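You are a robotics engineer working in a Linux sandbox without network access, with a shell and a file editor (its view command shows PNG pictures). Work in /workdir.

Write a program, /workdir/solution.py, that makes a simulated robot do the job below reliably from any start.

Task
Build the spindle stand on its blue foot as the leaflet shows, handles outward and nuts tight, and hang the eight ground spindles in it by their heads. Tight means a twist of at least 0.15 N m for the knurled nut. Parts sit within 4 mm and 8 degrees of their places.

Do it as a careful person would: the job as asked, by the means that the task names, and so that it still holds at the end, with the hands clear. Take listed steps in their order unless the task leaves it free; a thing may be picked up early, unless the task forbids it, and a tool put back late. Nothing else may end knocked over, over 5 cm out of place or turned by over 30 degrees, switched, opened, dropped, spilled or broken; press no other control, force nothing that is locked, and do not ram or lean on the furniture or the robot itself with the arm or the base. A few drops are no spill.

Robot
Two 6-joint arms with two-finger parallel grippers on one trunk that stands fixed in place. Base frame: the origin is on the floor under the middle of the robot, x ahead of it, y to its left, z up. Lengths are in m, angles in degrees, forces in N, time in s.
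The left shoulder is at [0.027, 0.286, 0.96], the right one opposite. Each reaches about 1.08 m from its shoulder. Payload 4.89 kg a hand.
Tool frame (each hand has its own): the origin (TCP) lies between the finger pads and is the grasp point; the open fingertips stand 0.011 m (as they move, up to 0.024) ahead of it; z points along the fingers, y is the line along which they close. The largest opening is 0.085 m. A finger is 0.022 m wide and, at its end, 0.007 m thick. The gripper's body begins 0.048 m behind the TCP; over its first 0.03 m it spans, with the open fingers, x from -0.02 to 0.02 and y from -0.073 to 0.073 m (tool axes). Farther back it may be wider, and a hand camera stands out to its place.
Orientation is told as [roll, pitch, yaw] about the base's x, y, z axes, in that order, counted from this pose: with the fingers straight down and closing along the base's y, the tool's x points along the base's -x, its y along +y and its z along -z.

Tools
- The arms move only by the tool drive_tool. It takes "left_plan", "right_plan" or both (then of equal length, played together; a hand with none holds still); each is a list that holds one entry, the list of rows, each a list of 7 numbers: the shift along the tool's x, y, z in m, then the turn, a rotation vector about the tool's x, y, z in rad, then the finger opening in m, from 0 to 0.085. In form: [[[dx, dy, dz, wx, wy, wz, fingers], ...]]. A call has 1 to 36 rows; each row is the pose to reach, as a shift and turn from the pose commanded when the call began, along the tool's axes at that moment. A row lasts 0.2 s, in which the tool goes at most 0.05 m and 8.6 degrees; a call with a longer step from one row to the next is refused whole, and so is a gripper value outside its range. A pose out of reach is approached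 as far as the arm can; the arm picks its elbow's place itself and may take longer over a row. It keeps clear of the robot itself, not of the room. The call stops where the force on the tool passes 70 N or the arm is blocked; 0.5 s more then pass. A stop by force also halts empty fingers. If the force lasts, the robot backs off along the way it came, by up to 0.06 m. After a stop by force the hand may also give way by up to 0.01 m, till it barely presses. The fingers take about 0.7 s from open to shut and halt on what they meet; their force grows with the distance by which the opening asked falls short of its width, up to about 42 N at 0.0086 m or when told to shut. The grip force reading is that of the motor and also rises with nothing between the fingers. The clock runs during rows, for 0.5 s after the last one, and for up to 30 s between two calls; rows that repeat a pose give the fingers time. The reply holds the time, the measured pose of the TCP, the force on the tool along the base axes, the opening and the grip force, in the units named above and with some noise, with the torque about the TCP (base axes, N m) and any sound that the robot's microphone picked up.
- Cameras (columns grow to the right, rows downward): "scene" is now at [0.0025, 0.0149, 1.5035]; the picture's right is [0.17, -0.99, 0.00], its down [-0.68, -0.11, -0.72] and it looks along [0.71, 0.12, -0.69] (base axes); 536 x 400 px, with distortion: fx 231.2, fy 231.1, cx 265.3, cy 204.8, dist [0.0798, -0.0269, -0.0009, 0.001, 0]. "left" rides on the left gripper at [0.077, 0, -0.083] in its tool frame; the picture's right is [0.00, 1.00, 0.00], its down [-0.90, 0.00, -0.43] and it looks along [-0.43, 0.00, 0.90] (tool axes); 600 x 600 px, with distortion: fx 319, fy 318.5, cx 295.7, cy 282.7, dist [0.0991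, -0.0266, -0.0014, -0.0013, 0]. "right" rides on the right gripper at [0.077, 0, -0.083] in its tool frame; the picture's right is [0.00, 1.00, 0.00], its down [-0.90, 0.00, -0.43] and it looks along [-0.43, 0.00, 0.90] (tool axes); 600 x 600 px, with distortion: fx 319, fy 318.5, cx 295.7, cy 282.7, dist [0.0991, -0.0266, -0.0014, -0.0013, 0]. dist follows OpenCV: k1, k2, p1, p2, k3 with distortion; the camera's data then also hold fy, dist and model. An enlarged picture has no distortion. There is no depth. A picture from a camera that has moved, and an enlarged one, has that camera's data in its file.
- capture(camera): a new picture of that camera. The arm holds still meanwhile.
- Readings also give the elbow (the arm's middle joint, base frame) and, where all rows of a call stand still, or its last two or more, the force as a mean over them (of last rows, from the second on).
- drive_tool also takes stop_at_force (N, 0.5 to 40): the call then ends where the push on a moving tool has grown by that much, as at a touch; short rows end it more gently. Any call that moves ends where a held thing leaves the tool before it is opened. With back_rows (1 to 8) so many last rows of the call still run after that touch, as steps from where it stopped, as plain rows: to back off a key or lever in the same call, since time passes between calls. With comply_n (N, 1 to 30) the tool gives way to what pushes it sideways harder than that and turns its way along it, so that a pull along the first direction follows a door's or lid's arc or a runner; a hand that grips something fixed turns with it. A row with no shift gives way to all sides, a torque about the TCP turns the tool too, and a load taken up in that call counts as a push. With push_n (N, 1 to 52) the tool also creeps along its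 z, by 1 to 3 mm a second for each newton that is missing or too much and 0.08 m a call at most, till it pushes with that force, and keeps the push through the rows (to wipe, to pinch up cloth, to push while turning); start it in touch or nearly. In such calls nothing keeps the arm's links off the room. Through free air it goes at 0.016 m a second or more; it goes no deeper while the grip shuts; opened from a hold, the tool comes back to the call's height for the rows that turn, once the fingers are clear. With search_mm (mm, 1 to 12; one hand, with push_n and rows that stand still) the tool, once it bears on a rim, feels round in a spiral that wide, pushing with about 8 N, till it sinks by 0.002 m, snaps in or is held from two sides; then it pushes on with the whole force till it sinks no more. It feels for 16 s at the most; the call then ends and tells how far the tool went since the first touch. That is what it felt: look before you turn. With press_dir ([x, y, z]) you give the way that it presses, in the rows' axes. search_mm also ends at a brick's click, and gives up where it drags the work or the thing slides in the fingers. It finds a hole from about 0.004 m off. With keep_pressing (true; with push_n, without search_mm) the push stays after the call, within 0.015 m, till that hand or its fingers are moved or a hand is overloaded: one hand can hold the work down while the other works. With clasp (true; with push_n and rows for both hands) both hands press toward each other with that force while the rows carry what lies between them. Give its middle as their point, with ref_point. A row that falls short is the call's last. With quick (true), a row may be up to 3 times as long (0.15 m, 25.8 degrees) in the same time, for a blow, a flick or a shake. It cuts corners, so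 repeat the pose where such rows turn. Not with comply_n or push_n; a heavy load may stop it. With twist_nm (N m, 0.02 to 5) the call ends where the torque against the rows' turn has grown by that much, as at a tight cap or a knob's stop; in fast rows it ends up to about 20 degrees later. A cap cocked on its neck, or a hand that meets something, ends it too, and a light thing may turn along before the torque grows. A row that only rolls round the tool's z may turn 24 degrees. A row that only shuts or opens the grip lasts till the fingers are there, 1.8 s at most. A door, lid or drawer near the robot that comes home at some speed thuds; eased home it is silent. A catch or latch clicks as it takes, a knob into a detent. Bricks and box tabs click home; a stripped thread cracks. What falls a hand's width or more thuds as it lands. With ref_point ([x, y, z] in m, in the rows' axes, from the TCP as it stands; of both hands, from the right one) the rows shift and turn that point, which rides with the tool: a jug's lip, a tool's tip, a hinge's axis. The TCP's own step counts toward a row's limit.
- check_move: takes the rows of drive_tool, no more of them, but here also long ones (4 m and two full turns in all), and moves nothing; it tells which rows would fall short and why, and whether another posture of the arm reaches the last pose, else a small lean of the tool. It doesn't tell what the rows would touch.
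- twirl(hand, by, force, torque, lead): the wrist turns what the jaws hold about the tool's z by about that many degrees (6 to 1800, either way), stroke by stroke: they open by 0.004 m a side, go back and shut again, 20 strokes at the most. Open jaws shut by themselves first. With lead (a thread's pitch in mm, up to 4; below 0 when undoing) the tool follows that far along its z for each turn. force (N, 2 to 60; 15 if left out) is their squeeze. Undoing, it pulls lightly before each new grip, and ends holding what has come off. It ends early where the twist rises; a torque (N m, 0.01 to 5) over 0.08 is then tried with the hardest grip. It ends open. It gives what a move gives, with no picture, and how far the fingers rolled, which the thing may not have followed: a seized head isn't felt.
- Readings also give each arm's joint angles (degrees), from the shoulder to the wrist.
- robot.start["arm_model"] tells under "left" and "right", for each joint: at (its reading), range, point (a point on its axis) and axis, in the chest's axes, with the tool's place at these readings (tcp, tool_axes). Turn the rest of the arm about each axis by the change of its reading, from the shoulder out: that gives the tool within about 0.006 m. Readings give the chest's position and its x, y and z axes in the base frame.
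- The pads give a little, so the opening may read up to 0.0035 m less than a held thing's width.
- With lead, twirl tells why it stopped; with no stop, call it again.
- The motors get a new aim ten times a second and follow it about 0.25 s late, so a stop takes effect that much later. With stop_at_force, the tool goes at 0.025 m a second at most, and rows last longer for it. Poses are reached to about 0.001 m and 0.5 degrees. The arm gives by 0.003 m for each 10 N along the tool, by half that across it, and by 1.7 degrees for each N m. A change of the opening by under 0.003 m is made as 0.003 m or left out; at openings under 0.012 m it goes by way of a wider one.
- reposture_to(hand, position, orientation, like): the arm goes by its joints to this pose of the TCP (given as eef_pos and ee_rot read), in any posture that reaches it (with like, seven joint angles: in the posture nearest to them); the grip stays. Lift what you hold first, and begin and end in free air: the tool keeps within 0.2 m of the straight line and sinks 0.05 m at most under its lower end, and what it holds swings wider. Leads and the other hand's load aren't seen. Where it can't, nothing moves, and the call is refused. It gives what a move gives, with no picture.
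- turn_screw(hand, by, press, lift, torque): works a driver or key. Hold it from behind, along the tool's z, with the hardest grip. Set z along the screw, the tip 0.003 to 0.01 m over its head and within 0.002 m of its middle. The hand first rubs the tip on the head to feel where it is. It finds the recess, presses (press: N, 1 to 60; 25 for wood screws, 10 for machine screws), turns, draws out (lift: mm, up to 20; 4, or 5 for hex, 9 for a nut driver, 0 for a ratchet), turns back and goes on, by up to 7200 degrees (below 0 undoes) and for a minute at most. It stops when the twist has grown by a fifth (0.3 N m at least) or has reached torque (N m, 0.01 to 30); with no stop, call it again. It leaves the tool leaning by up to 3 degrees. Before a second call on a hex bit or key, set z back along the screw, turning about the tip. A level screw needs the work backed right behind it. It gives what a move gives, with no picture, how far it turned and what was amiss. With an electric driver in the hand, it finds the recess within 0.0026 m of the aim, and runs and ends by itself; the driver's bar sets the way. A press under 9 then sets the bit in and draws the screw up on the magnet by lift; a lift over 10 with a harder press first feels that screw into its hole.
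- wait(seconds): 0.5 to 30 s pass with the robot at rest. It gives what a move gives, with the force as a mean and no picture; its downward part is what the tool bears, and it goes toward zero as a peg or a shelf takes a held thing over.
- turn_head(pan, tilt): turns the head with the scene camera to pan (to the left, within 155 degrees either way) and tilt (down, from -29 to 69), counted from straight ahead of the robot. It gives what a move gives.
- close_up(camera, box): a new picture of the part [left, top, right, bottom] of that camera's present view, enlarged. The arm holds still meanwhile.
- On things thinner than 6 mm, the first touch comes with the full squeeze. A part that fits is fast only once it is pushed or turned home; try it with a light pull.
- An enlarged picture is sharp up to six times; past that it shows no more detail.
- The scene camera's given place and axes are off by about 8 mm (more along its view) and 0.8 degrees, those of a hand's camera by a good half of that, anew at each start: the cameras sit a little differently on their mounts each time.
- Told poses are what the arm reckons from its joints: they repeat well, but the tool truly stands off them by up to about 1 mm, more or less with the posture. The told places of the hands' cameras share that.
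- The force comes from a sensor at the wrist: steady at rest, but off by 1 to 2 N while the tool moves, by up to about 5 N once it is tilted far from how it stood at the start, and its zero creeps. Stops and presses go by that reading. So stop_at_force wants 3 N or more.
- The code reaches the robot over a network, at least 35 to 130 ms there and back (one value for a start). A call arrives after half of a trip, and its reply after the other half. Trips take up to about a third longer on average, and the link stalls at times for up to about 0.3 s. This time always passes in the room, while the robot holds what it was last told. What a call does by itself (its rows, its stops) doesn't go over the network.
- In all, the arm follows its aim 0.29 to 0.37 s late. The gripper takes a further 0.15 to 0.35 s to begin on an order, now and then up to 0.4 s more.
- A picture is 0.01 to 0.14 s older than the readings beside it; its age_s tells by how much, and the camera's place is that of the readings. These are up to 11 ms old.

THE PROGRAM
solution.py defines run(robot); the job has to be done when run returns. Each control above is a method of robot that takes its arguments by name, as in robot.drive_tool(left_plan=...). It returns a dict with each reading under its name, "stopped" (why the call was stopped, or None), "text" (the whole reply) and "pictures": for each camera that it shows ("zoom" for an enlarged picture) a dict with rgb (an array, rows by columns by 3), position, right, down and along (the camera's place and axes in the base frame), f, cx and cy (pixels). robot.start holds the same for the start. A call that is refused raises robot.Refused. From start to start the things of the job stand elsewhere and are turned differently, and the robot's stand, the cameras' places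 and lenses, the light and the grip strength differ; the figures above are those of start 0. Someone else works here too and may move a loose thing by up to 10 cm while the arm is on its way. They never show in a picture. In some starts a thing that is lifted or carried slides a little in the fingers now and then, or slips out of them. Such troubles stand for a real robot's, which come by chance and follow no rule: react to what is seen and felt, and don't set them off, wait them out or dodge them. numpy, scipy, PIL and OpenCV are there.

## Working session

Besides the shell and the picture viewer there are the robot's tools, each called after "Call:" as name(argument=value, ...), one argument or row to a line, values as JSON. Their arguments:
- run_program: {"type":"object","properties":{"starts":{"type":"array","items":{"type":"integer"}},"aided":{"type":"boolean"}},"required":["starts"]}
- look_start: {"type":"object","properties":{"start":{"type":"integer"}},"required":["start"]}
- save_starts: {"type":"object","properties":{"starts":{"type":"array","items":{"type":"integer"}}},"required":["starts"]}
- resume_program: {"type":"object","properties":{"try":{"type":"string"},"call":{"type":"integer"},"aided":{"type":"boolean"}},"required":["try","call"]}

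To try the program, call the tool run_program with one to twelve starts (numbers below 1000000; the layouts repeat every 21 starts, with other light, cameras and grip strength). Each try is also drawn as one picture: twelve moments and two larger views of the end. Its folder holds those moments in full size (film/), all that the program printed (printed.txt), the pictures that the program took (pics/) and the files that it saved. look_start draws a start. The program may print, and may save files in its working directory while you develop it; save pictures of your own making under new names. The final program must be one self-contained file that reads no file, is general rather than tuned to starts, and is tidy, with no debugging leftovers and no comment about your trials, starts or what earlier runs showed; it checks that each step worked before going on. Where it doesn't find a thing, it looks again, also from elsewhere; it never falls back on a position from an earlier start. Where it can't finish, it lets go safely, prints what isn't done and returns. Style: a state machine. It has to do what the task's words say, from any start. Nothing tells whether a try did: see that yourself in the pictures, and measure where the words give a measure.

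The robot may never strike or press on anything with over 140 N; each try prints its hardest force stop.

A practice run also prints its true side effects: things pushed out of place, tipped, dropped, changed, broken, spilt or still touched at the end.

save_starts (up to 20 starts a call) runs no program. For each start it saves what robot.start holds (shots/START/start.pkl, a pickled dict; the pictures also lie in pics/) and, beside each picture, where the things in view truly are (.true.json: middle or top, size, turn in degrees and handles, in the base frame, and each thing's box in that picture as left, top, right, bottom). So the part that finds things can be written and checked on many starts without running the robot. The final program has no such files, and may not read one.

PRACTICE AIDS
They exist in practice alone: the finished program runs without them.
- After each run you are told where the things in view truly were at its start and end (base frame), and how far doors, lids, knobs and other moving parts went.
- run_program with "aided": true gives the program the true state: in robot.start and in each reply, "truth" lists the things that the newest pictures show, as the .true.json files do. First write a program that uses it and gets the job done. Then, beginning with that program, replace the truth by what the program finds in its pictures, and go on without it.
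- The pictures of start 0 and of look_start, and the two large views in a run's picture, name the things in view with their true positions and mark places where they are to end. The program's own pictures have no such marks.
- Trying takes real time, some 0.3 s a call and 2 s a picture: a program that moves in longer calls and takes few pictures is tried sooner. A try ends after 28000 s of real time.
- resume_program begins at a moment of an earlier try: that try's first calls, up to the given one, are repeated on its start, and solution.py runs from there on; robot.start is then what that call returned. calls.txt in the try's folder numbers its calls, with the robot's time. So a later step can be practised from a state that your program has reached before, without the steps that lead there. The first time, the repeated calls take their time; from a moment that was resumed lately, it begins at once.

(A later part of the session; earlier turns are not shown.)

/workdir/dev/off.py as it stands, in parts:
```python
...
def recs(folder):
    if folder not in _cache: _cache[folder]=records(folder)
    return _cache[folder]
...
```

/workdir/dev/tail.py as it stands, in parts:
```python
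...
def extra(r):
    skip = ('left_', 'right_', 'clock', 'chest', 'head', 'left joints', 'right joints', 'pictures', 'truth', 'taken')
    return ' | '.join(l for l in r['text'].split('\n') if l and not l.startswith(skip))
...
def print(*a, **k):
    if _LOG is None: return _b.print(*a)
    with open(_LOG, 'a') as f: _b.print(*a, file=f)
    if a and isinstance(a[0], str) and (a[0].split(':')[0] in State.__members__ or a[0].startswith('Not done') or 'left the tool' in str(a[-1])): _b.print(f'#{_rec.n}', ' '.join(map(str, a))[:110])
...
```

```bash
cd /workdir && cat src/68_nuts.py
```

```text
# ---------------------------------------------------------------- step 5: the nuts

# A nut's frame lies in the middle of its knurl, z pointing away from the collar.
KNURL_RADIUS, KNURL_HALF, COLLAR_RADIUS, COLLAR_END = 0.011, 0.0055, 0.0078, 0.0105
NUT_RIMS = np.array([(KNURL_HALF, 0.0103), (KNURL_HALF - 0.0006, KNURL_RADIUS), (0.0006 - KNURL_HALF, KNURL_RADIUS),
                     (0.0005 - COLLAR_END, COLLAR_RADIUS), (-COLLAR_END, 0.0073)])
NUT_WIDTH, NUT_OPENING = 2 * KNURL_RADIUS, 0.03
NUT_UNDER_TOOL = fingertip_lead(NUT_WIDTH) - KNURL_HALF + 0.0005
TIGHT = 0.3


def nut_shape(eye):
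    """The rims of a nut that show from the eye, and the sides of its knurl."""
    def arc(z, radius, count, least):
        rim = circle(z * Z, radius, count)
        return rim[rim.across @ unit(level(eye)) > least]

    parts = [rod_outline(eye, KNURL_RADIUS, -KNURL_HALF, KNURL_HALF, 3)]
    steep = abs(unit(eye)[2])
    if steep < 0.2:
        parts += [arc(KNURL_HALF, 0.0106, 32, 0), arc(-KNURL_HALF, 0.0106, 32, 0), arc(-COLLAR_END, 0.0075, 24, 0.3)]
    elif eye[2] > 0:
        parts += [arc(KNURL_HALF, 0.0106, 32, -2), arc(KNURL_HALF, 0.0037, 24, -2), arc(-0.005, KNURL_RADIUS, 32, 0.2)]
    else:
        parts += [arc(-COLLAR_END, 0.0075, 24, -2), arc(-COLLAR_END, 0.0037, 24, -2),
                  arc(-KNURL_HALF, 0.0106, 32, -0.6), arc(0.005, KNURL_RADIUS, 32, 0.2)]
    return joined(parts)


def nut_reach(axes, normals):
    """How far a nut stands out from its middle along each normal, for each direction of its axis."""
    along = (axes @ normals.T)[..., None]
    return (along * NUT_RIMS[:, 0] + np.sqrt(np.maximum(1 - along ** 2, 0)) * NUT_RIMS[:, 1]).max(-1)


def brass_outline(view, near, radius):
    """The normals of planes through the camera that touch the brass thing near a place, or None."""
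    scale, middle = view.pixels_per_metre(near), view.project(near)
    rows, columns = np.indices(view.clear.shape)
    away = np.hypot(columns - middle[0], rows - middle[1])
    mask = is_brass(view.smooth(0.0002 * scale)) & (away < radius * scale) & (view.clear > 0)
    size = max(int(0.0012 * scale), 2)
    mask = cv2.morphologyEx(mask.astype(np.uint8), cv2.MORPH_OPEN, np.ones((size | 1,) * 2, np.uint8))
    labels = cv2.connectedComponents(mask)[1]
    counts = np.bincount(labels[(away < 0.012 * scale) & (labels > 0)], minlength=1)
    if counts.max() < (0.008 * scale) ** 2:
        return None
    hull = cv2.convexHull(np.argwhere(labels == counts.argmax())[:, ::-1].astype(np.float32))[:, 0]
    rays, sight = unit(view.ray(hull)), unit(near - view.pose.p)
    flat = rays / (rays @ sight)[:, None] - sight
    first = unit(np.cross(sight, view.pose.R[:, 0]))
    outward = np.array([about(sight, angle) @ first for angle in range(0, 360, 12)])
    return unit(outward - (flat @ outward.T).max(0)[:, None] * sight)


def nut_guesses(views, near):
    """Some unlike poses of a nut whose outline fits the brass in the pictures, the best first."""
    count = 2000
    height = 1 - (2 * np.arange(count) + 1) / count
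    turn = np.arange(count) * np.pi * (3 - np.sqrt(5))
    axes = np.c_[np.sqrt(1 - height ** 2)[:, None] * np.c_[np.cos(turn), np.sin(turn)], height]
    for radius in (0.024, 0.016):
        outlines = [(view, brass_outline(view, near, radius)) for view in views]
        outlines = [(view, normals) for view, normals in outlines if normals is not None]
        if len(outlines) < 2:
            return []
        normals = np.vstack([normals for _, normals in outlines])
        aims = np.concatenate([normals @ view.pose.p for view, normals in outlines]) - nut_reach(axes, normals)
        weights = np.ones_like(aims)
        for _ in range(6):
            middles = np.linalg.solve(np.einsum("kn,ni,nj->kij", weights, normals, normals),
                                      ((weights * aims) @ normals)[..., None])[..., 0]
            misses = middles @ normals.T - aims
            weights = 1 / (1 + (misses / 0.0004) ** 2)
        misfits = np.minimum(np.abs(misses), 0.001).mean(1)
        near = middles[misfits.argmin()]
    guesses = []
    for _ in range(6):
        best = misfits.argmin()
        guesses.append((Pose(middles[best], rotation(swing(Z, axes[best]))), misfits[best]))
        misfits[axes @ axes[best] > 0.88] = np.inf
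    return guesses


def face_marks(view, nut):
    """The share of the nut's face that is not plain in a picture, as it should be."""
    eye = nut.inverse()(view.pose.p)
    if abs(unit(eye)[2]) < 0.35:
        return 0.0
    z, radii = (KNURL_HALF, np.arange(0.0048, 0.0097, 0.0004)) if eye[2] > 0 else (-COLLAR_END, (0.0048, 0.0055, 0.0062))
    pixels = view.project(nut(np.array([circle(z * Z, radius, 24).points for radius in radii])))
    brightness = np.log(sample(view.smooth(1), pixels).mean(-1) + 8)
    return float((np.ptp(brightness, axis=0) > 0.2).mean())


def fit_nut(views, near):
    """The pose of the nut near a place, and how well the pictures bear it out."""
    best = (None, 0.0)
    for guess, misfit in nut_guesses(views, near):
        nut = refine(views, nut_shape, guess, leeway(0.001, 0.001, 0.001, 6, 6), (0.0012, 0.0007))
        marks = np.mean([face_marks(view, nut) for view in views])
        score = agreement(views, nut_shape, nut, 0.0004) - 500 * misfit - 0.3 * marks
        note("    nut guess", guess.R[:, 2], round(misfit * 1e3, 2), "->", nut.R[:, 2], round(marks, 2), round(score, 2))
        if score > best[1]:
            best = (nut, score)
    return best


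def brass_spots(bench, view, centre, half):
    """The places on the bench at which a picture shows a nut-sized patch of brass."""
    plan = Plan(at_height(centre, bench.top + 0.018), half, 0.002)
    brass = (plan.votes([bench.without_stand(view)], is_brass) > 0).astype(np.float32)
    brass[bench.rack.inverse()(plan.points)[..., 0] > 0.22] = 0
    filled, spots = cv2.GaussianBlur(brass, (0, 0), 3), []
    while filled.max() > 0.4 and len(spots) < 8:
        spots.append(plan.points.reshape(-1, 3)[filled.argmax()])
        filled[np.linalg.norm(plan.points - spots[-1], axis=-1) < 0.019] = 0
    return spots


def survey_nuts(bench):
    """Look for the loose nuts: on and round the rack, then farther off."""
    missing = len(CORNERS) - len(bench.nuts_on)
    bench.loose_nuts = []
    for arm, target in ((bench.right, bench.rack([-0.06, 0, 0])), (bench.right, bench.rack([0.05, -0.15, 0])),
                        (bench.left, bench.stand([0, -0.08, -FOOT_HEIGHT]))):
        for view in bench.views(bench.call_up(arm), target, 0.33):
            if arm is bench.right:
                bench.follow_rack(view)
            for spot in brass_spots(bench, view, target, 0.3):
                if all(norm(level(spot - nut.p)) > 0.018 for nut in bench.loose_nuts):
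                    bench.loose_nuts.append(Pose(spot))
            note("nuts", [nut.p for nut in bench.loose_nuts])
            if len(bench.loose_nuts) >= missing:
                return
        if bench.loose_nuts:
            return
    raise Setback("no nut was found")


def measure_nut(bench, arm, near):
    """The pose of the nut near a place, from enlarged pictures taken from three sides."""
    views = []
    for lean, turn in ((30, 45), (0, 0), (30, -45), (15, 90), (15, -90)):
        if bench.vantage(arm, near, 0.17, lean, turn) is None:
            continue
        bench.visit(arm, near, 0.17, lean=lean, turn=turn)
        views.append(bench.without_stand(arm.look_at([near], 50)))
        nut, score = fit_nut(views, near) if len(views) > 2 else (None, 0.0)
        if score > 0.5:
            note("nut", nut.p, nut.R[:, 2], nut.tilt, score)
            return nut
    raise Setback("the nut could not be made out")


def among_nuts(bench, arm):
    return bench.all_things(arm) + [(nut, (0.011, 0.011, 0.011)) for nut in bench.loose_nuts]


def standing_flat(bench, arm, nut):
    """The nut's pose on the left arm's reckoning if it stands upright on a level place, else None."""
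    height = nut.p[2] - COLLAR_END - arm.top
    support = min((0.0, BOARD_HEIGHT, BOARD_HEIGHT + BLOCK_HEIGHT), key=lambda level: abs(level - height))
    if nut.tilt < 8 and abs(support - height) < 0.003:
        return Pose(at_height(nut.p, bench.top + support + COLLAR_END))
    return None


def screwing_grasp(bench, nut):
    """The left hand's grasp from straight above on an upright nut, or None if there is no room or reach."""
    arm, place = bench.left, nut.p + NUT_UNDER_TOOL * Z
    turns = np.arange(-90, 91, 15)
    grasps = [Pose(place, tool_axes(arm.bearing(place) + turn)) for turn in turns]
    gaps = room(grasps, NUT_OPENING, among_nuts(bench, arm))
    best = (np.minimum(gaps, 0.005) - 1e-5 * np.abs(turns)).argmax()
    return grasps[best] if gaps[best] > 0.002 and bench.allows(arm, grasps[best], grasps[best].shifted(0.06 * Z)) else None


def nut_grasps(bench, arm, nut):
    """The grasps on a nut for which there is room, each as a pose, the width gripped and a cost."""
    axis = nut.R[:, 2]
    first = unit(np.cross(axis, Z)) if 5 < nut.tilt < 175 else unit(np.cross(axis, X))
    ways = [(about(axis, spin) @ first, nut.p, NUT_WIDTH) for spin in range(0, 360, 15)]
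    ways += [(side * axis, nut([0, 0, (KNURL_HALF - COLLAR_END) / 2]), KNURL_HALF + COLLAR_END) for side in (-1, 1)]
    grasps, things = [], among_nuts(bench, arm)
    for across, middle, width in ways:
        poses, costs = [], []
        for lean, bite, aside in product(range(-40, 41, 10), (0.001, 0.0035, 0.006), (0, -0.004, 0.004)):
            ahead = about(across, lean) @ unit(across[2] * across - Z)
            if abs(across[2]) < 0.6 and ahead[2] < -0.7 and (bite > 0.003 or abs(ahead @ axis) > 0.7):
                axes = np.column_stack([np.cross(across, ahead), across, ahead])
                poses.append(Pose(middle + axes @ [aside, 0, bite - fingertip_lead(width)], axes))
                costs.append((1 + ahead[2]) + 40 * (0.006 - bite) + 20 * abs(aside))
        if poses:
            gaps = room(poses, width + NUT_OPENING - NUT_WIDTH, things)
            grasps += [(pose, width, cost + cramp(gap)) for pose, cost, gap in zip(poses, costs, gaps) if gap > 0.0008]
    return grasps


def cramp(gap):
    return (max(0.004 - gap, 0) / 0.003) ** 2


def landing_cost(before, after):
    """How bad it is to let a nut go at a tilt, given the tilt at which it lay; None where it may fall any way."""
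    if after < 26:
        return (after / 22) ** 2
    if 80 < after < 108:
        return (3 if before > 115 else 8) + ((after - 92) / 14) ** 2
    return 12 if after > 160 else None


def set_down_pose(bench, arm, held, width, lean):
    """Where the hand, at a lean, can set its nut down on the rack for the left hand to take; or None."""
    axis = tool_axes(0, lean, 180) @ held.R[:, 2]
    low = nut_reach(axis[None], -Z[None])[0, 0]
    rack, things = Pose(at_height(bench.rack.p, arm.top + BOARD_HEIGHT), bench.rack.R), among_nuts(bench, arm)
    spots = [rack([x, y, 0]) for y in (0.06, 0.112, 0.0, -0.06) for x in (-0.046, -0.078)]
    if axis[2] > 0.8:
        spots += [rack([0, y, BLOCK_HEIGHT]) for y in (0.06, 0.0, -0.06)]
    choices = []
    for spot in spots:
        upright = Pose(at_height(spot, spot[2] - arm.top + bench.top + COLLAR_END))
        if any(norm(level(spot - nut.p)) < 0.036 for nut in bench.loose_nuts):
            continue
        if axis[2] > 0.8 and screwing_grasp(bench, upright) is None:
            continue
        axes = [tool_axes(rack.yaw + head, lean, 180) for head in range(0, 360, 15)]
        poses = [Pose(spot + (low + 0.001) * Z - R @ held.p, R) for R in axes]
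        gaps = room(poses, width + NUT_OPENING - NUT_WIDTH, things)
        choices += [(cramp(gap) + 0.01 * len(choices) / 24, pose) for gap, pose in zip(gaps, poses) if gap > 0.001]
    for _, pose in sorted(choices, key=lambda choice: choice[0]):
        if bench.allows(arm, pose, pose.shifted(0.05 * Z)):
            return pose
    return None


def plan_turning(bench, arm, nut):
    """The grasp and the setting down that bring a nut nearest to standing upright."""
    plans = []
    for grasp, width, cost in nut_grasps(bench, arm, nut):
        held = grasp.inverse() @ nut
        for lean in range(-40, 81, 5):
            landing = landing_cost(nut.tilt, angle_between(tool_axes(0, lean, 180) @ held.R[:, 2], Z))
            if landing is not None:
                plans.append((cost + landing + (lean / 70) ** 2, grasp, width, held, lean))
    reached, placed = {}, {}
    for cost, grasp, width, held, lean in sorted(plans, key=lambda plan: plan[0]):
        if id(grasp) not in reached:
            reached[id(grasp)] = bench.allows(arm, grasp, grasp.shifted(-0.03 * grasp.R[:, 2]), grasp.shifted(0.05 * Z))
        kind = (lean, *np.round(np.r_[held.p * 1000, held.R[:, 2] * 10]))
        if reached[id(grasp)] and kind not in placed and len(placed) < 150:
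            placed[kind] = set_down_pose(bench, arm, held, width, lean)
            if placed[kind] is not None:
                note("plan", round(cost, 2), "pick", grasp.R[:, 2], width, held.p * 1e3, "place lean", lean, placed[kind].R[:, 2], bench.rack.inverse()((placed[kind] @ held).p), (placed[kind] @ held).tilt, len(placed))
                return grasp, width, placed[kind]
    raise Setback("there is no way to take hold of the nut")


def turn_nut(bench, arm, nut):
    """Take a nut and set it down nearer to upright, within the left hand's reach; returns where."""
    grasp, width, place = plan_turning(bench, arm, nut)
    opening = width + NUT_OPENING - NUT_WIDTH
    bench.go(arm, grasp.shifted(-0.03 * grasp.R[:, 2]), opening)
    seen = sight(arm.look_at([nut.p], 50), nut_shape, nut, unit(nut.p - arm.pose(CAMERA)), "nut")
    take(arm, grasp.shifted(seen.p - nut.p), 0.03, width, slack=0.003)
    held = arm.pose.inverse() @ seen
    arm.shift(0.04 * Z, step=0.01)
    bench.go(arm, place.shifted(0.03 * Z))
    check_hold(arm, width, "nut")
    arm.settle(place.shifted(0.005 * Z), held.p, within=0.001)
    arm.shift(-0.009 * Z, step=0.002, stop_at_force=4)
    note("set down", (arm.pose.p - place.p) * 1e3, arm.force)
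    spot = (arm.pose @ held).p
    arm.grip(opening + 0.002)
    arm.shift(0.035 * unit(Z - arm.pose.R[:, 2]), step=0.01)
    return spot


def fetch_nut(bench, nut):
    """Take an upright nut from above with the left hand; returns its pose in the hand."""
    arm, grasp = bench.left, screwing_grasp(bench, nut)
    bench.go(arm, grasp.shifted(0.03 * Z), NUT_OPENING)
    seen = sight(arm.look_at([nut.p], 50), nut_shape, nut, Z, "nut")
    take(arm, grasp.shifted(seen.p - nut.p), 0.03, NUT_WIDTH)
    held = arm.pose.inverse() @ Pose(seen.p, arm.pose.R @ FINGERS_DOWN)
    arm.shift(0.03 * Z, step=0.01)
    return held


def nut_seat(stand, corner):
    """The pose of a nut that is screwed home."""
    return stand @ Pose(CORNERS[corner] + (HANDLE_TOP + COLLAR_END) * Z)


def nut_on_stud(view, seat):
    """How high over its seat a picture shows a nut on the stud, or None."""
    fits = [follow([view], nut_shape, seat.shifted(height * Z), 0, 0, leeway(0.0005, 0.0005, 0.002))
            for height in np.arange(0, 0.0121, 0.003)]
    nut, share = max(fits, key=lambda fit: fit[1])
    note("nut on stud", (nut.p - seat.p) * 1e3, share)
    return nut.p[2] - seat.p[2] if share > 0.6 else None


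def set_nut(bench, held, corner):
    """Lower the nut in the hand onto a stud, and keep hold of it."""
    arm = bench.left

    def seat():
        return nut_seat(bench.stand, corner).p

    def hand_over(height):
        return Pose(seat() + height * Z, about(Z, arm.bearing(seat()))) @ held.inverse()

    stud = STUD_TIP - HANDLE_TOP
    bench.go(arm, hand_over(stud + 0.015))
    for _ in range(4):
        check_hold(arm, NUT_WIDTH, "nut")
        bench.follow_plate(arm.look())
        nut = arm.pose @ held
        nut, share = follow([arm.look_at([nut.p], 50)], nut_shape, nut, 0, 0, leeway(0.001, 0.0005))
        note("nut in hand", (nut.p - (arm.pose @ held).p) * 1e3, share)
        held = arm.pose.inverse() @ nut
        arm.settle(hand_over(stud + 0.002), held.p, within=0.0003)
        arm.shift(-(stud + 0.002) * Z, step=0.003, stop_at_force=5)
        note("on stud", ((arm.pose @ held).p - seat()) * 1e3, arm.force)
        if ((arm.pose @ held).p - seat())[2] < stud - 0.005:
            return
        arm.move(hand_over(stud + 0.015), step=0.01)
    raise Setback("the nut would not go over the stud")


def regrip_nut(bench, corner):
    """Take hold of a nut that is on its stud already."""
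    arm, seat = bench.left, nut_seat(bench.stand, corner)
    grasp = Pose(seat.p + NUT_UNDER_TOOL * Z, tool_axes(arm.bearing(seat.p)))
    bench.go(arm, grasp.shifted(0.04 * Z), NUT_OPENING)
    bench.follow_plate(arm.look())
    moved = nut_seat(bench.stand, corner)
    height = nut_on_stud(arm.look_at([moved.p], 50), moved)
    if height is None:
        raise Setback("there is no nut on the stud")
    take(arm, grasp.shifted(moved.p - seat.p + height * Z), 0.025, NUT_WIDTH)


def tighten_nut(bench, corner):
    """Twirl a nut down its stud until it is tight."""
    arm, seat = bench.left, nut_seat(bench.stand, corner)
    if not holds(arm, NUT_WIDTH):
        regrip_nut(bench, corner)
    for _ in range(8):
        reply = bench.link.call("twirl", hand="left", by=1800, force=15, torque=TIGHT, lead=1)
        note("twirled", reply["fingers rolled"], reply["stopped"], (arm.pose.p - seat.p) * 1e3)
        if reply["stopped"]:
            break
    arm.opening = arm.width
    height = nut_on_stud(arm.look_at([seat.p], 50), nut_seat(bench.stand, corner))
    arm.shift(0.04 * Z)
    if not reply["stopped"] or height is None or height > 0.0025:
        raise Setback("the nut is not tight")
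```

```bash
cd /workdir && cat src/70_spindles.py src/80_review.py src/90_job.py
```

```text
# ---------------------------------------------------------------- step 6: the spindles

SHANK_WIDTH, HEAD_WIDTH = 0.008, 0.012


def head_face(eye):
    """The end face of a spindle's head, with its dark centre hole."""
    return joined([circle(SPINDLE_LENGTH * Z, 0.0045, 24), circle(SPINDLE_LENGTH * Z, 0.0015, 16, 1)])


def tip_shape(eye):
    """A spindle's lower end, seen steeply from above."""
    rim = circle(0.0012 * Z, 0.004, 40)
    return joined([rim[rim.across @ unit(level(eye)) > 0.1], rod_outline(eye, 0.004, 0.002, 0.03, 6)])


def find_spindle(bench):
    """The pose of the spindle in the rack that lies nearest to the stand."""
    axis = np.linspace(0.01, 0.13, 25)[:, None] * Z
    for view in bench.views(bench.right, bench.rack([0.07, 0, 0.02]), 0.3):
        if bench.follow_rack(view):
            for slot in SPINDLE_SLOTS[::-1]:
                pixels = view.project((bench.rack @ slot)(axis))
                if (view.shows(pixels) & ~is_wood(sample(view.image, pixels))).mean() > 0.7:
                    return bench.rack @ slot
    raise Setback("no spindle was found in the rack")


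def fetch_spindle(bench, spindle):
    """Take a spindle by its shank with the right hand; returns its pose in that hand."""
    arm, opening = bench.right, 0.019
    for lean in range(10, 46, 5):
        axes = tool_axes(heading(spindle.R[:, 2]), lean)
        grasp = Pose(spindle(0.063 * Z) + (0.008 - fingertip_lead(SHANK_WIDTH)) * axes[:, 2], axes)
        if bench.allows(arm, grasp, grasp.shifted(0.12 * Z)):
            break
    else:
        raise Setback("the spindle is out of reach")
    bench.go(arm, grasp.shifted(-0.035 * grasp.R[:, 2]), opening)
    seen = sight(arm.look(), spindle_shape, spindle, Z, "spindle")
    take(arm, grasp.shifted(seen.p - spindle.p), 0.035, SHANK_WIDTH)
    held = arm.pose.inverse() @ seen
    arm.load = held(rod_points(SPINDLE_LENGTH))
    arm.shift(0.04 * Z, step=0.01)
    return held


def head_grasp(spindle, across):
    """The grasp on a spindle's head from beyond its end, with the camera on the side of `across`."""
    ahead = -spindle.R[:, 2]
    side = unit(across - (across @ ahead) * ahead)
    return Pose(spindle((SHANK + 0.008 + fingertip_lead(HEAD_WIDTH)) * Z),
                np.column_stack([side, np.cross(ahead, side), ahead]))


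def pass_spindle(bench, held):
    """Hand the spindle's head from the right hand to the left; returns its pose in the left hand."""
    giver, taker = bench.right, bench.left
    lean = 90 - angle_between(held.R[:, 2], Z)
    for tilt, head, y in product((45, 55, 65), (75, 90, 60), (0.04, 0.08, 0.0)):
        offer = Pose(bench.rack([-0.03, y, 0.17]), tool_axes(head, lean + 90 - tilt))
        grasp = head_grasp(offer @ held, offer.R[:, 1])
        before = grasp.shifted(-0.035 * grasp.R[:, 2])
        if (bench.allows(giver, offer) and bench.allows(taker, grasp, before)
                and room([grasp, offer], 0.03, bench.all_things(taker)).min() > 0.015):
            break
    else:
        raise Setback("the hands cannot meet")
    bench.go(giver, offer)
    check_hold(giver, SHANK_WIDTH, "spindle")
    bench.go(taker, before.shifted(-0.03 * grasp.R[:, 2]), 0.026)
    taker.move(before)
    spindle = giver.pose @ held
    seen, share = find_head(taker.look_at([spindle(0.126 * Z)], 60), spindle, 0.008)
    note("offered", spindle.inverse()(seen.p) * 1e3, share)
    if share < 0.5:
        raise Setback("the spindle's head is not where it should be")
    take(taker, head_grasp(seen, giver.pose.R[:, 1]), 0.035, HEAD_WIDTH)
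    note("both", taker.force, giver.force)
    held = taker.pose.inverse() @ seen
    taker.load = held(rod_points(SPINDLE_LENGTH))
    giver.grip(0.03)
    giver.shift(-0.06 * giver.pose.R[:, 2])
    return held


def find_head(view, spindle, reach):
    """A spindle's pose, shifted to where a picture shows its head's face; and how well it does."""
    spindle = scan([view], head_face, spindle, reach, step=0.0005)
    spindle = refine([view], head_face, spindle, leeway(0.001, 0.001, 0.002), (0.0008, 0.0005, 0.0003))
    return spindle, agreement([view], head_face, spindle, 0.0002)


def hangs(view, mouth):
    """Whether a picture shows a spindle's head resting on the mouth of a hole."""
    place = Pose(mouth - SHANK * Z)
    seen, share = find_head(view, place, 0.002)
    note("  hangs", (seen.p - place.p) * 1e3, share)
    return share > 0.6 and norm(seen.p - place.p) < 0.0035


def hanging_spindle(view, guess):
    """Measure the spindle that hangs from the hand, by its head's face and by its tip."""
    head, share = find_head(view, guess, 0.008)
    if share < 0.5:
        raise Setback("the spindle does not sit in the fingers as it should")
    tip = scan([view], tip_shape, head, 0.004, step=0.0005)
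    tip = refine([view], tip_shape, tip, leeway(0.001, 0.001), (0.0008, 0.0005))
    note("spindle in hand", (head.p - guess.p) * 1e3, share, "tip", (tip.p - head.p) * 1e3, agreement([view], tip_shape, tip, 0.0004))
    lean = swing(head.R[:, 2], head(SPINDLE_LENGTH * Z) - tip.p)
    return Pose(tip.p, rotation(lean) @ head.R)


def hang_spindle(bench, held, hole):
    """Lower the spindle in the left hand through a hole until its head rests on the plate."""
    arm = bench.left

    def mouth():
        return bench.stand(HOLES[hole] + PLATE_TOP * Z)

    def hand_over(height):
        axes = tool_axes(bench.stand.yaw + 90)
        axes = rotation(swing(axes @ held.R[:, 2], Z)) @ axes
        return Pose(mouth() + height * Z - axes @ held.p, axes)

    def depth():
        return (mouth() - (arm.pose @ held).p)[2]

    bench.go(arm, hand_over(0.048))
    for _ in range(4):
        check_hold(arm, HEAD_WIDTH, "spindle")
        spindle = arm.pose @ held
        view = arm.look_at([spindle.p, spindle(SPINDLE_LENGTH * Z), mouth()], 30)
        seen, share = follow([view], hole_shape, Pose(mouth()), 0.006, 0, leeway(0.002, 0.002))
        note("hole", (seen.p - mouth()) * 1e3, share)
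        if share < 0.6:
            raise Setback("the stand is no longer where it was")
        bench.stand = bench.stand.shifted(seen.p - mouth())
        held = arm.pose.inverse() @ hanging_spindle(view, spindle)
        arm.settle(hand_over(0.004), held.p, within=0.0003)
        touched = arm.shift(-0.013 * Z, step=0.003, stop_at_force=4)
        note("down", touched, ((arm.pose @ held).p - mouth()) * 1e3, arm.force)
        if depth() < 0.005:
            arm.feel(5, 0.003)
            note("felt", ((arm.pose @ held).p - mouth()) * 1e3, arm.force)
        if depth() > 0.004:
            break
        arm.move(hand_over(0.048), step=0.02)
    else:
        raise Setback("the spindle would not enter its hole")
    arm.shift(-(SHANK + 0.003 - depth()) * Z, step=0.005, stop_at_force=6)
    note("hung", ((arm.pose @ held).p - mouth()) * 1e3, arm.force)
    arm.grip(0.021)
    arm.shift(0.05 * Z)
    if not hangs(arm.look_at([mouth() + 0.014 * Z], 50), mouth()):
        raise Setback("the spindle does not hang by its head")


# ---------------------------------------------------------------- looking over the stand


def stand_by_plate(bench, view):
    """The stand's pose if a picture shows the plate lying on its legs, else None."""
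    middle, shape = bench.stand(PLATE_TOP * Z), plate_with(bench.handles_on, bench.spindles_in)
    plate, score = find_flat([view], is_yellow, [(0.0, 0.0, 0.085, 0.064)], middle, 0.2, 0.004,
                             bench.stand.yaw + np.arange(-90, 90, 3), 0.012)
    plate, share = follow([view], shape, plate, 0.027, 3, leeway(0.002, 0.002, yaw=1))
    note("stand by yellow", score, plate.p, plate.yaw, share)
    return plate @ Pose(-PLATE_TOP * Z) if score > 0.5 and share > 0.42 else None


def locate_stand(bench, arm):
    """Find the stand again, wherever it has got to, and see whether the plate lies on it."""
    for view in bench.views(arm, bench.stand(0.06 * Z), 0.33):
        stand = stand_by_plate(bench, view) if len(bench.legs_in) == len(CORNERS) else None
        if stand is not None:
            bench.stand, bench.plate_on = stand, True
            return
        foot = None if bench.plate_on else bench.foot_in(view, bench.stand.p, 0.3)
        if foot is not None:
            bench.stand = Pose(at_height(foot.p, bench.stand.p[2]), about(Z, foot.yaw))
            return
    raise Setback("the stand was not found")


def sits(views, shape, place):
    """Whether the pictures show a part in its place."""
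    pose, share = follow(views, shape, place, 0, 0, leeway(0.0005, 0.0005, 0.002))
    note("  sits", shape.__name__, (pose.p - place.p) * 1e3, share)
    return share > 0.55 and norm(pose.p - place.p) < 0.0035


def review_legs(bench, arm):
    """Take stock of the legs that stand in their sockets."""
    views = [bench.view(arm, bench.stand(0.06 * Z), 0.3, lean=lean, turn=turn) for lean, turn in ((20, -25), (35, 25))]
    bench.legs_in = [k for k in range(len(CORNERS)) if sits(views, leg_shape, bench.stand @ leg_place(k))]


def parts_at_end(bench, view, end):
    """The parts that a picture shows in their places at one end of the plate."""
    plate = bench.stand @ Pose(PLATE_TOP * Z)
    plate = follow([view], plate_with(bench.handles_on, bench.spindles_in), plate, 0.005, 0, leeway(0.002, 0.002))[0]
    stand = plate @ Pose(-PLATE_TOP * Z)
    marks = handle_place(stand, end)([[x, y, z] for x, z in ((-0.005, 0), (0.005, 0), (0.0335, -0.003))
                                      for y in np.linspace(-0.02, 0.02, 7)])
    found = {("handle", end)} if is_green(sample(view.image, view.project(marks))).mean() > 0.85 else set()
    found |= {("nut", k) for k, corner in enumerate(CORNERS)
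              if corner[0] * end > 0 and nut_on_stud(view, nut_seat(stand, k)) is not None}
    return found | {("spindle", k) for k, hole in enumerate(HOLES)
                    if hole[0] * end > 0 and hangs(view, stand(hole + PLATE_TOP * Z))}


def review_top(bench, arm):
    """Take stock of the parts on the plate; one that seems to be missing is looked for from other sides."""
    expected = {*product(["handle"], bench.handles_on), *product(["nut"], bench.nuts_on),
                *product(["spindle"], bench.spindles_in)}
    found = set()
    for lean, turn in ((0, 0), (20, 35), (20, -35)):
        for end in HANDLE_ENDS:
            bench.visit(arm, bench.stand([0.06 * end, 0, PLATE_TOP]), 0.22, lean=lean, turn=turn)
            view = arm.look_at(bench.stand([[x * end, y, HANDLE_TOP] for x in (0, 0.135) for y in (-0.065, 0.065)]))
            found |= parts_at_end(bench, view, end)
        if expected <= found:
            break
    bench.handles_on, bench.nuts_on, bench.spindles_in = (sorted(k for name, k in found if name == kind)
                                                          for kind in ("handle", "nut", "spindle"))
    bench.nuts_tight = [k for k in bench.nuts_on if k in bench.nuts_tight]


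def review_stand(bench, arm):
    """Take stock of the parts that are in their places."""
    locate_stand(bench, arm)
    if bench.plate_on:
        review_top(bench, arm)
    elif len(bench.legs_in) < len(CORNERS):
        review_legs(bench, arm)
    note("review", bench.legs_in, bench.plate_on, bench.handles_on, bench.nuts_on, bench.nuts_tight, bench.spindles_in)


# ---------------------------------------------------------------- the state machine

MOST_SETBACKS = 5


class State(Enum):
    SURVEY = auto()
    PLACE_FOOT = auto()
    CALIBRATE_RIGHT = auto()
    FETCH_LEG = auto()
    SEAT_LEG = auto()
    FETCH_PLATE = auto()
    SEAT_PLATE = auto()
    FETCH_HANDLE = auto()
    SEAT_HANDLE = auto()
    FIND_NUT = auto()
    TURN_NUT = auto()
    FETCH_NUT = auto()
    SET_NUT = auto()
    TIGHTEN_NUT = auto()
    FETCH_SPINDLE = auto()
    PASS_SPINDLE = auto()
    HANG_SPINDLE = auto()
    RECOVER = auto()
    INSPECT = auto()
    GIVE_UP = auto()
    FINISH = auto()
    END = auto()


# The states that begin with a part in a hand: which hand, and how wide the part is there.
CARRYING = {State.SEAT_LEG: ("left", LEG_SIDE), State.SEAT_PLATE: ("left", PLATE_THICKNESS),
            State.SEAT_HANDLE: ("left", BAR_WIDTH), State.SET_NUT: ("left", NUT_WIDTH),
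            State.PASS_SPINDLE: ("right", SHANK_WIDTH), State.HANG_SPINDLE: ("left", HEAD_WIDTH)}


def first_missing(places, filled):
    return next(place for place in places if place not in filled)


class Job:
    """Each state is a method that does one step, checks it, and returns the next state."""

    def __init__(self, bench):
        self.bench = bench
        self.state = self.failed = State.SURVEY
        self.setbacks = self.turnings = 0
        self.least_lacking = np.inf
        self.foot_placed = self.right_calibrated = self.legs_found = False
        self.held = self.end = self.nut = self.nut_near = None

    def run(self):
        while self.state is not State.END:
            checkpoint(self)
            try:
                self.state = getattr(self, self.state.name.lower())()
            except Setback as setback:
                print(f"{self.state.name}: {setback}")
                self.state = self.after_setback()

    def after_setback(self):
        if self.state in (State.GIVE_UP, State.FINISH):
            return State.END
        if self.state is not State.RECOVER:
            self.failed = self.state
        self.setbacks += 1
        return State.RECOVER if self.setbacks <= MOST_SETBACKS else State.GIVE_UP

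    def left_to_do(self):
        """The steps in the leaflet's order, each with its first state and how many parts it still lacks."""
        bench = self.bench
        return [(State.PLACE_FOOT, "foot", int(not self.foot_placed)),
                (State.FETCH_LEG, "leg", len(CORNERS) - len(bench.legs_in)),
                (State.FETCH_PLATE, "plate", int(not bench.plate_on)),
                (State.FETCH_HANDLE, "handle", len(HANDLE_ENDS) - len(bench.handles_on)),
                (State.TIGHTEN_NUT, "tightening", len(bench.nuts_on) - len(bench.nuts_tight)),
                (State.FIND_NUT, "nut", len(CORNERS) - len(bench.nuts_on)),
                (State.FETCH_SPINDLE, "spindle", len(HOLES) - len(bench.spindles_in))]

    def next_step(self):
        steps = [(state, count) for state, _, count in self.left_to_do() if count]
        lacking = sum(count for _, count in steps)
        if lacking < self.least_lacking:
            self.least_lacking, self.setbacks = lacking, 0
        if self.foot_placed and not self.right_calibrated:
            return State.CALIBRATE_RIGHT
        return steps[0][0] if steps else State.INSPECT

    # -- getting ready

    def survey(self):
        bench = self.bench
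        bench.call_up(bench.left)
        bench.find_foot()
        bench.call_up(bench.right)
        bench.find_rack()
        bench.standing_legs = [bench.rack @ slot for slot in LEG_SLOTS]
        bench.stand = bench.calibrate(bench.call_up(bench.left))
        return self.next_step()

    def place_foot(self):
        bench = self.bench
        bench.call_up(bench.left)
        measure_foot(bench)
        pivot, goal = place_for_foot(bench, [bench.view(bench.left, bench.stand(-FOOT_HEIGHT * Z) - 0.03 * X, 0.45)])
        for _ in range(4):
            if norm(bench.stand.p - goal.p) < 0.012 and abs(wrap(bench.stand.yaw - goal.yaw)) < 6:
                self.foot_placed = True
                return self.next_step()
            slide_foot(bench, pivot, goal)
            measure_foot(bench)
        raise Setback("the foot would not go to its place")

    def calibrate_right(self):
        self.bench.calibrate(self.bench.call_up(self.bench.right))
        self.right_calibrated = True
        return self.next_step()

    # -- the leaflet's steps

    def fetch_leg(self):
        bench = self.bench
        bench.call_up(bench.left)
        if not self.legs_found:
            find_legs(bench)
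            self.legs_found = True
        self.held = fetch_leg(bench)
        return State.SEAT_LEG

    def seat_leg(self):
        corner = first_missing(range(len(CORNERS)), self.bench.legs_in)
        seat_leg(self.bench, self.held, corner)
        self.bench.legs_in.append(corner)
        return self.next_step()

    def fetch_plate(self):
        self.bench.call_up(self.bench.left)
        self.held = fetch_plate(self.bench)
        return State.SEAT_PLATE

    def seat_plate(self):
        seat_plate(self.bench, self.held)
        self.bench.plate_on = True
        return self.next_step()

    def fetch_handle(self):
        self.bench.call_up(self.bench.left)
        self.held, self.end = fetch_handle(self.bench)
        return State.SEAT_HANDLE

    def seat_handle(self):
        seat_handle(self.bench, self.held, self.end)
        self.bench.handles_on.append(self.end)
        return self.next_step()

    def find_nut(self):
        bench = self.bench
        if self.nut_near is None:
            survey_nuts(bench)
            bench.loose_nuts.sort(key=lambda nut: nut.p[1])
            self.nut_near = bench.loose_nuts.pop().p
        near, self.nut_near = self.nut_near, None
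        self.nut = measure_nut(bench, bench.call_up(bench.right), near)
        upright = standing_flat(bench, bench.right, self.nut)
        if upright is None or screwing_grasp(bench, upright) is None:
            return State.TURN_NUT
        self.nut = upright
        return State.FETCH_NUT

    def turn_nut(self):
        self.turnings += 1
        if self.turnings > 4:
            self.turnings = 0
            raise Setback("the nut would not stand upright")
        self.nut_near = turn_nut(self.bench, self.bench.right, self.nut)
        return State.FIND_NUT

    def fetch_nut(self):
        self.turnings = 0
        self.bench.call_up(self.bench.left)
        self.held = fetch_nut(self.bench, self.nut)
        return State.SET_NUT

    def set_nut(self):
        corner = first_missing(range(len(CORNERS)), self.bench.nuts_on)
        set_nut(self.bench, self.held, corner)
        self.bench.nuts_on.append(corner)
        return State.TIGHTEN_NUT

    def tighten_nut(self):
        corner = first_missing(self.bench.nuts_on[::-1], self.bench.nuts_tight)
        tighten_nut(self.bench, corner)
        self.bench.nuts_tight.append(corner)
        return self.next_step()

    def fetch_spindle(self):
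        bench = self.bench
        bench.go(bench.left, Pose(bench.stand([-0.02, -0.05, 0.3]), tool_axes()))
        self.held = fetch_spindle(bench, find_spindle(bench))
        return State.PASS_SPINDLE

    def pass_spindle(self):
        self.held = pass_spindle(self.bench, self.held)
        return State.HANG_SPINDLE

    def hang_spindle(self):
        hole = first_missing(range(len(HOLES)), self.bench.spindles_in)
        hang_spindle(self.bench, self.held, hole)
        self.bench.spindles_in.append(hole)
        return self.next_step()

    # -- checks, setbacks and the end

    def inspect(self):
        """Look the finished stand over."""
        review_stand(self.bench, self.bench.call_up(self.bench.left))
        if self.next_step() is not State.INSPECT:
            raise Setback("a part is not in its place")
        return State.FINISH

    def recover(self):
        """Get the hands clear, look at the stand again, and go on from what is found."""
        bench, self.legs_found = self.bench, False
        side, width = CARRYING.get(self.failed, (None, 0.0))
        carrier = getattr(bench, side) if side and holds(getattr(bench, side), width) else None
        for arm in (bench.left, bench.right):
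            bench.clear(arm, keep_hold=arm is carrier)
        if self.failed is State.SURVEY:
            return State.SURVEY
        if not self.right_calibrated:
            bench.call_up(bench.left)
            measure_foot(bench)
            return State.PLACE_FOOT
        if carrier is None:
            review_stand(bench, bench.call_up(bench.left))
            return self.next_step()
        if carrier is bench.left:
            bench.stand_aside(carrier)
            locate_stand(bench, bench.right)
            bench.park(bench.right)
        return self.failed

    def give_up(self):
        print("Not done:", ", ".join(f"{count} x {name}" for _, name, count in self.left_to_do() if count) or "the last check")
        for arm in (self.bench.left, self.bench.right):
            self.bench.put_down(arm)
        return State.FINISH

    def finish(self):
        for arm in (self.bench.left, self.bench.right):
            self.bench.clear(arm)
            self.bench.park(arm)
        return State.END


def run(robot):
    Job(Bench(robot)).run()
```

```bash
cd /workdir && cat dev/tail.py dev/off.py dev/all.py dev/quick.py dev/ed.py dev/e7.py; ls runs | tail -40; df -h /workdir | tail -1; nproc
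```

```text
# ======== development only
import pickle, os, time as _time
np.set_printoptions(precision=4, suppress=True, linewidth=200)
class Recorder:
    def __init__(s, robot):
        s._r = robot; s.start = robot.start; s.Refused = robot.Refused; s.n = 0; s.log = []
        s._save('start', {}, robot.start)
    def _save(s, name, kw, r):
        r = dict(r); pics = {}
        for k, p in r.get('pictures', {}).items():
            p = dict(p); f = f'i{s.n:04d}_{k}.png'; cv2.imwrite(f, p['rgb'][:, :, ::-1]); p['rgb'] = f; pics[k] = p
        r['pictures'] = pics
        with open('rec.pkl', 'ab') as f: pickle.dump((s.n, name, kw, r), f)
    def __getattr__(s, name):
        def f(**kw):
            try: r = getattr(s._r, name)(**kw)
            except s.Refused as e:
                with open('rec.pkl', 'ab') as g: pickle.dump((s.n, 'refused', kw, {'text': str(e)}), g)
                raise
            s.n += 1; s._save(name, kw, r)
            x = extra(r)
            if x and x != 'every row is in reach' and name not in ('close_up', 'twirl') and (not x.startswith('stopped in row') or '|' in x): print(f'   [{s.n} {name}]', x[:400])
            return r
        return f
def extra(r):
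    skip = ('left_', 'right_', 'clock', 'chest', 'head', 'left joints', 'right joints', 'pictures', 'truth', 'taken')
    return ' | '.join(l for l in r['text'].split('\n') if l and not l.startswith(skip))
def info(a, tag=''):
    l = a.link.readings; d = a.side
    print(f"{tag:12s}#{a.link.robot.n} t={l['clock']} p={l[d+'_eef_pos']} r={l[d+'_ee_rot']} F={l[d+'_force']} T={l[d+'_wrist_torque']} w={l[d+'_width']} g={l[d+'_gripper_force']}", 'STOP' if l['stopped'] else '')
def truth(link, name):
    return [(t['centre'], t['yaw'], t['tilt']) for t in link.readings.get('truth') or [] if name in t['name']]
def records(folder):
    out = []
    with open(f'/workdir/runs/{folder}/rec.pkl', 'rb') as f:
        while True:
            try: out.append(pickle.load(f))
            except EOFError: return out
def with_pics(folder, r):
    r = dict(r); r['pictures'] = {k: dict(p, rgb=cv2.imread(f'/workdir/runs/{folder}/' + p['rgb'])[:, :, ::-1].copy()) for k, p in r['pictures'].items()}
    return r
class Resumed:
    def __init__(s, robot, folder):
        s._r = robot; s.now = robot.start; s.start = with_pics(folder, records(folder)[0][3]); s.Refused = robot.Refused
    def __getattr__(s, n): return getattr(s._r, n)
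def resumed(robot, folder, n):
    r = Resumed(robot, folder); rec = Recorder(r); rec.n = n; link = Link(rec); link.readings.update(r.now)
    return link
_rec = None
import builtins as _b
_LOG = None if os.getcwd() == '/workdir' else 'log.txt'
def print(*a, **k):
    if _LOG is None: return _b.print(*a)
    with open(_LOG, 'a') as f: _b.print(*a, file=f)
    if a and isinstance(a[0], str) and (a[0].split(':')[0] in State.__members__ or a[0].startswith('Not done') or 'left the tool' in str(a[-1])): _b.print(f'#{_rec.n}', ' '.join(map(str, a))[:110])
def note(*a):
    print(f'#{_rec.n if _rec else 0}', *[round(x, 4) if isinstance(x, float) else x for x in a])
def begin(robot):
    global _rec
    _rec = Recorder(robot); return Bench(_rec)
def save(bench, name):
    d = {k: v for k, v in vars(bench).items() if k not in ('link', 'left', 'right')}
    enc = lambda v: ('P', v.p, v.R) if isinstance(v, Pose) else [enc(x) for x in v] if isinstance(v, list) else v
    d = {k: enc(v) for k, v in d.items()}
    pickle.dump((_rec.n, d, [(a.mount, a.gains, a.opening, a.top) for a in (bench.left, bench.right)]), open(f'state_{name}.pkl', 'wb'))
    print('SAVED', name, _rec.n)
def restore(robot, folder, name):
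    global _rec
    n, d, arms = pickle.load(open(f'/workdir/runs/{folder}/state_{name}.pkl', 'rb'))
    r = Resumed(robot, folder); _rec = Recorder(r); _rec.n = n; b = Bench(_rec); b.link.readings.update(r.now)
    dec = lambda v: Pose(v[1], v[2]) if isinstance(v, tuple) and len(v) == 3 and isinstance(v[0], str) else [dec(x) for x in v] if isinstance(v, list) else v
    for k, v in d.items():
        if k != 'top': setattr(b, k, dec(v))
    for a, s in zip((b.left, b.right), arms): a.mount, a.gains, a.opening, a.top = (*s, 0.74)[:4]
    return b
def _enc(v): return ('P', v.p, v.R) if isinstance(v, Pose) else ('S', v.name) if isinstance(v, State) else [_enc(x) for x in v] if isinstance(v, list) else v
def _dec(v):
    if isinstance(v, tuple) and len(v) and isinstance(v[0], str): return Pose(v[1], v[2]) if v[0] == 'P' else State[v[1]]
    return [_dec(x) for x in v] if isinstance(v, list) else v
_t0 = _time.time()
def checkpoint(job):
    b = job.bench
    d = dict(job={k: _enc(v) for k, v in vars(job).items() if k != 'bench'},
             bench={k: _enc(v) for k, v in vars(b).items() if k not in ('link', 'left', 'right')},
             arms=[(a.mount, a.gains, a.opening, a.top) for a in (b.left, b.right)])
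    with open('states.pkl', 'ab') as f: pickle.dump((_rec.n, d), f)
    print(f"== #{_rec.n} {job.state.name} t={b.link.readings['clock']:.0f} real={_time.time()-_t0:.0f} cpu={_time.process_time():.0f}", flush=True)
def states(folder):
    out = []
    with open(f'/workdir/runs/{folder}/states.pkl', 'rb') as f:
        while True:
            try: out.append(pickle.load(f))
            except EOFError: return out
def load_state(job, folder, n):
    d = [d for k, d in states(folder) if k <= n][-1]; b = job.bench
    for k, v in d['job'].items(): setattr(job, k, _dec(v))
    for k, v in d['bench'].items(): setattr(b, k, _dec(v))
    for a, s in zip((b.left, b.right), d['arms']): a.mount, a.gains, a.opening, a.top = s
def resume_job(robot, folder, n):
    global _rec
    r = Resumed(robot, folder); _rec = Recorder(r); _rec.n = n; b = Bench(_rec); b.link.readings.update(r.now)
    job = Job(b); load_state(job, folder, n); return job
"""offline helpers: exec the sources, load recorded views"""
import glob,sys,time
exec(''.join(open(f).read() for f in sorted(glob.glob('/workdir/src/*.py')))+open('/workdir/dev/tail.py').read())
_cache={}
def recs(folder):
    if folder not in _cache: _cache[folder]=records(folder)
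    return _cache[folder]
def view(folder,n,mount=np.zeros(6),side=None):
    acc={}
    for k,name,kw,r in recs(folder):
        acc.update(r)
        if k==n and r.get('pictures'):
            side=side or kw.get('camera'); r=with_pics(folder,acc)
            pic=r['pictures'].get('zoom') or r['pictures'][side]
            if side=='scene': v=View(pic)
            else:
                tool=Pose(r[side+'_eef_pos'],Rotation.from_euler('xyz',r[side+'_ee_rot'],degrees=True).as_matrix()@FINGERS_DOWN)
                v=View(pic,mount,1.0,tool,r[side+'_width'])
            v.reply=r; return v
def oldview(f,mount=np.zeros(6),side='left'):
    pic,r,_=pickle.load(open(f'/workdir/runs/{f}.pkl','rb'))
    tool=Pose(r[side+'_eef_pos'],Rotation.from_euler('xyz',r[side+'_ee_rot'],degrees=True).as_matrix()@FINGERS_DOWN)
    return View(pic,mount,1.0,tool,r[side+'_width'])
def draw(v,items=(),k=1,mask=False,gain=1.3,label=None):
    im=np.clip(v.image*gain,0,255).astype(np.uint8)
    if mask: im[cv2.morphologyEx(v.clear,cv2.MORPH_GRADIENT,np.ones((2,2),np.uint8))>0]=(0,255,255)
    im=cv2.resize(im,None,fx=k,fy=k,interpolation=cv2.INTER_CUBIC)
    for j,it in enumerate(items):
        P=seen_from(v,it[0],it[1]).placed(it[1]).points if isinstance(it,tuple) else np.reshape(it,(-1,3))
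        for u in np.clip(v.project(P),-1e3,1e4): cv2.circle(im,(int(round(((u[0]+.5)*k-.5)*16)),int(round(((u[1]+.5)*k-.5)*16))),16,[(255,0,0),(0,255,0),(255,0,255)][j%3],-1,cv2.LINE_AA,4)
    im=np.ascontiguousarray(im[::-1,::-1])
    if label: cv2.putText(im,str(label),(4,16),0,0.5,(255,255,255),1)
    return im
def show(ims,nc=3,S=None):
    S=S or max(max(i.shape[:2]) for i in ims); a=[]
    for im in ims:
        if im.ndim==2: im=np.dstack([im]*3)
        im=np.clip(im,0,255).astype(np.uint8); k=S/max(im.shape[:2])
        if k!=1: im=cv2.resize(im,None,fx=k,fy=k,interpolation=cv2.INTER_AREA if k<1 else cv2.INTER_CUBIC)
        c=np.zeros((S,S,3),np.uint8); c[:im.shape[0],:im.shape[1]]=im[:S,:S]; a.append(c)
    while len(a)%nc: a.append(np.zeros((S,S,3),np.uint8))
    cv2.imwrite('/workdir/pics/m.png',np.vstack([np.hstack(a[i:i+nc]) for i in range(0,len(a),nc)])[:,:,::-1])
M0=np.r_[np.array([-2.8112,3.3612,-6.7835])/1000,np.radians([0.3903,0.1759,0.4389])]
def crop(v,items,point,half=30,k=6,gain=1.5):
    im=draw(v,items,k=k,gain=gain); u=v.project(point); x,y=(im.shape[1]-u[0]*k,im.shape[0]-u[1]*k)
    return im[max(0,int(y-half*k)):int(y+half*k),max(0,int(x-half*k)):int(x+half*k)]
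def calls(folder,a,b,side='left'):
    for k,name,kw,r in recs(folder):
        if a<=k<=b:
            pl=[len(v[0]) for n,v in kw.items() if n.endswith('_plan')]
            sd=[n[:-5] for n in kw if n.endswith('_plan')]; sd=sd[0] if sd else side
            o={n:v for n,v in kw.items() if not n.endswith('_plan')}
            print(k,name,sd if pl else '',pl or '',o or '',*([r['clock'],r[sd+'_eef_pos'],r[sd+'_ee_rot'],'F',r[sd+'_force'],'w',r[sd+'_width'],r[sd+'_joint angles']] if sd+'_eef_pos' in r else []),extra(r)[:160] if name!='close_up' else '')
def truths(folder,a,b,word=''):
    for k,name,kw,r in recs(folder):
        if a<=k<=b and r.get('truth') and r.get('pictures'):
            print(k,[(t['name'].split()[-1],t['centre'],t['yaw'],t['tilt']) for t in r['truth'] if word in t['name']])
class FakeRobot:
    Refused=Exception
    def __init__(s,folder): s.start=with_pics(folder,recs(folder)[0][3])
def job_at(folder,n):
    b=Bench(FakeRobot(folder)); job=Job(b); load_state(job,folder,n)
    for k,name,kw,r in recs(folder):
        if k<=n and name!='refused': b.link.readings.update({a:v for a,v in r.items() if a!='pictures'})
    return job
def seen(folder,n):
    """the view of call n with the calibration known then"""
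    b=job_at(folder,n).bench; side=[kw['camera'] for k,name,kw,r in recs(folder) if k==n and 'camera' in kw][0]; a=getattr(b,side)
    v=view(folder,n,a.mount); v.image*=a.gains; return v
def run(robot):
    Job(begin(robot)).run()
def quick_tighten(bench, corner):
    arm = bench.left
    bench.link.call("twirl", hand="left", by=200, force=15, torque=TIGHT, lead=1)
    arm.opening = arm.width
    arm.shift(0.04 * Z)
def run(robot):
    globals()['tighten_nut'] = quick_tighten
    real = nut_on_stud
    globals()['nut_on_stud'] = lambda view, seat: None if real(view, seat) is None else 0.0
    Job(begin(robot)).run()
def sub(f,a,b,n=1):
    f='/workdir/src/'+f if '/' not in f else f
    s=open(f).read(); assert s.count(a)>=1,(f,a); assert n!=1 or s.count(a)==1,(f,a,s.count(a)); open(f,'w').write(s.replace(a,b))
def cut(f,a,b,new):
    """replace from the start of a up to the start of b (None: the end)"""
    f='/workdir/src/'+f; s=open(f).read(); assert s.count(a)==1,(f,a,s.count(a)); i=s.index(a); j=len(s) if b is None else s.index(b,i+1)
    open(f,'w').write(s[:i]+new+s[j:])
def run(robot):
    Job.fetch_plate = lambda self: State.END
    Job(begin(robot)).run()
004_start0
005_start0
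006_start0
007_start0
008_start1
009_start1
010_start1
011_start1
012_start1
013_start1
014_start1
015_start1
016_start1
017_start1
018_start1
019_start0
019_start2
020_start2
022_start3
022_start4
023_start10
023_start3
023_start4
023_start5
023_start6
023_start7
023_start8
023_start9
024_start28
024_start30
024_start31
024_start32
024_start33
024_start34
024_start35
024_start36
024_start37
024_start38
024_start39
024_start40
/dev/vda        252G  4.3G   77G   6% /
2
```

```bash
cd /workdir && grep -h twirled runs/024_*/log.txt | sed 's/\[.*//' | cut -d' ' -f3- | sed 's/[0-9]\+\.[0-9]\+ /N /' | sort | uniq -c | sort -rn | head -20; python3 - <<'E'
exec(open('dev/off.py').read())
for f in ['024_start30','024_start39']:
    k=0
    for n,name,kw,r in recs(f):
        if name=='twirl':
            k+=1
            if k<7: print(f,n,kw,extra(r)[:400], r['left_wrist_torque'])
E
```

```text
     66 N None 
     21 N the twist at the wrist rose to the torque asked for 
      2 N it turns too hard, or the strokes slip, at about 0.27 N m 
      2 N it turns too hard, or the strokes slip, at about 0.26 N m 
      1 N it turns too hard, or the strokes slip, at about 0.29 N m 
      1 N it turns too hard, or the strokes slip, at about 0.28 N m 
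      1 N it turns too hard, or the strokes slip, at about 0.25 N m 
024_start30 342 {'hand': 'left', 'by': 1800, 'force': 15, 'torque': 0.3, 'lead': 1} fingers rolled: 1040.0 | strokes: 7 [-0.11, 0.01, 0.01]
024_start30 343 {'hand': 'left', 'by': 1800, 'force': 15, 'torque': 0.3, 'lead': 1} fingers rolled: 900.0 | strokes: 6 [-0.12, 0.05, 0.02]
024_start30 344 {'hand': 'left', 'by': 1800, 'force': 15, 'torque': 0.3, 'lead': 1} fingers rolled: 229.0 | strokes: 4 | stopped: the twist at the wrist rose to the torque asked for [-0.08, 0.02, -0.01]
024_start30 379 {'hand': 'left', 'by': 1800, 'force': 15, 'torque': 0.3, 'lead': 1} fingers rolled: 1040.0 | strokes: 7 [-0.03, -0.02, -0.01]
024_start30 380 {'hand': 'left', 'by': 1800, 'force': 15, 'torque': 0.3, 'lead': 1} fingers rolled: 900.0 | strokes: 6 [-0.05, 0.03, 0.0]
024_start30 381 {'hand': 'left', 'by': 1800, 'force': 15, 'torque': 0.3, 'lead': 1} fingers rolled: 248.0 | strokes: 5 | stopped: the twist at the wrist rose to the torque asked for [-0.07, 0.0, -0.02]
```

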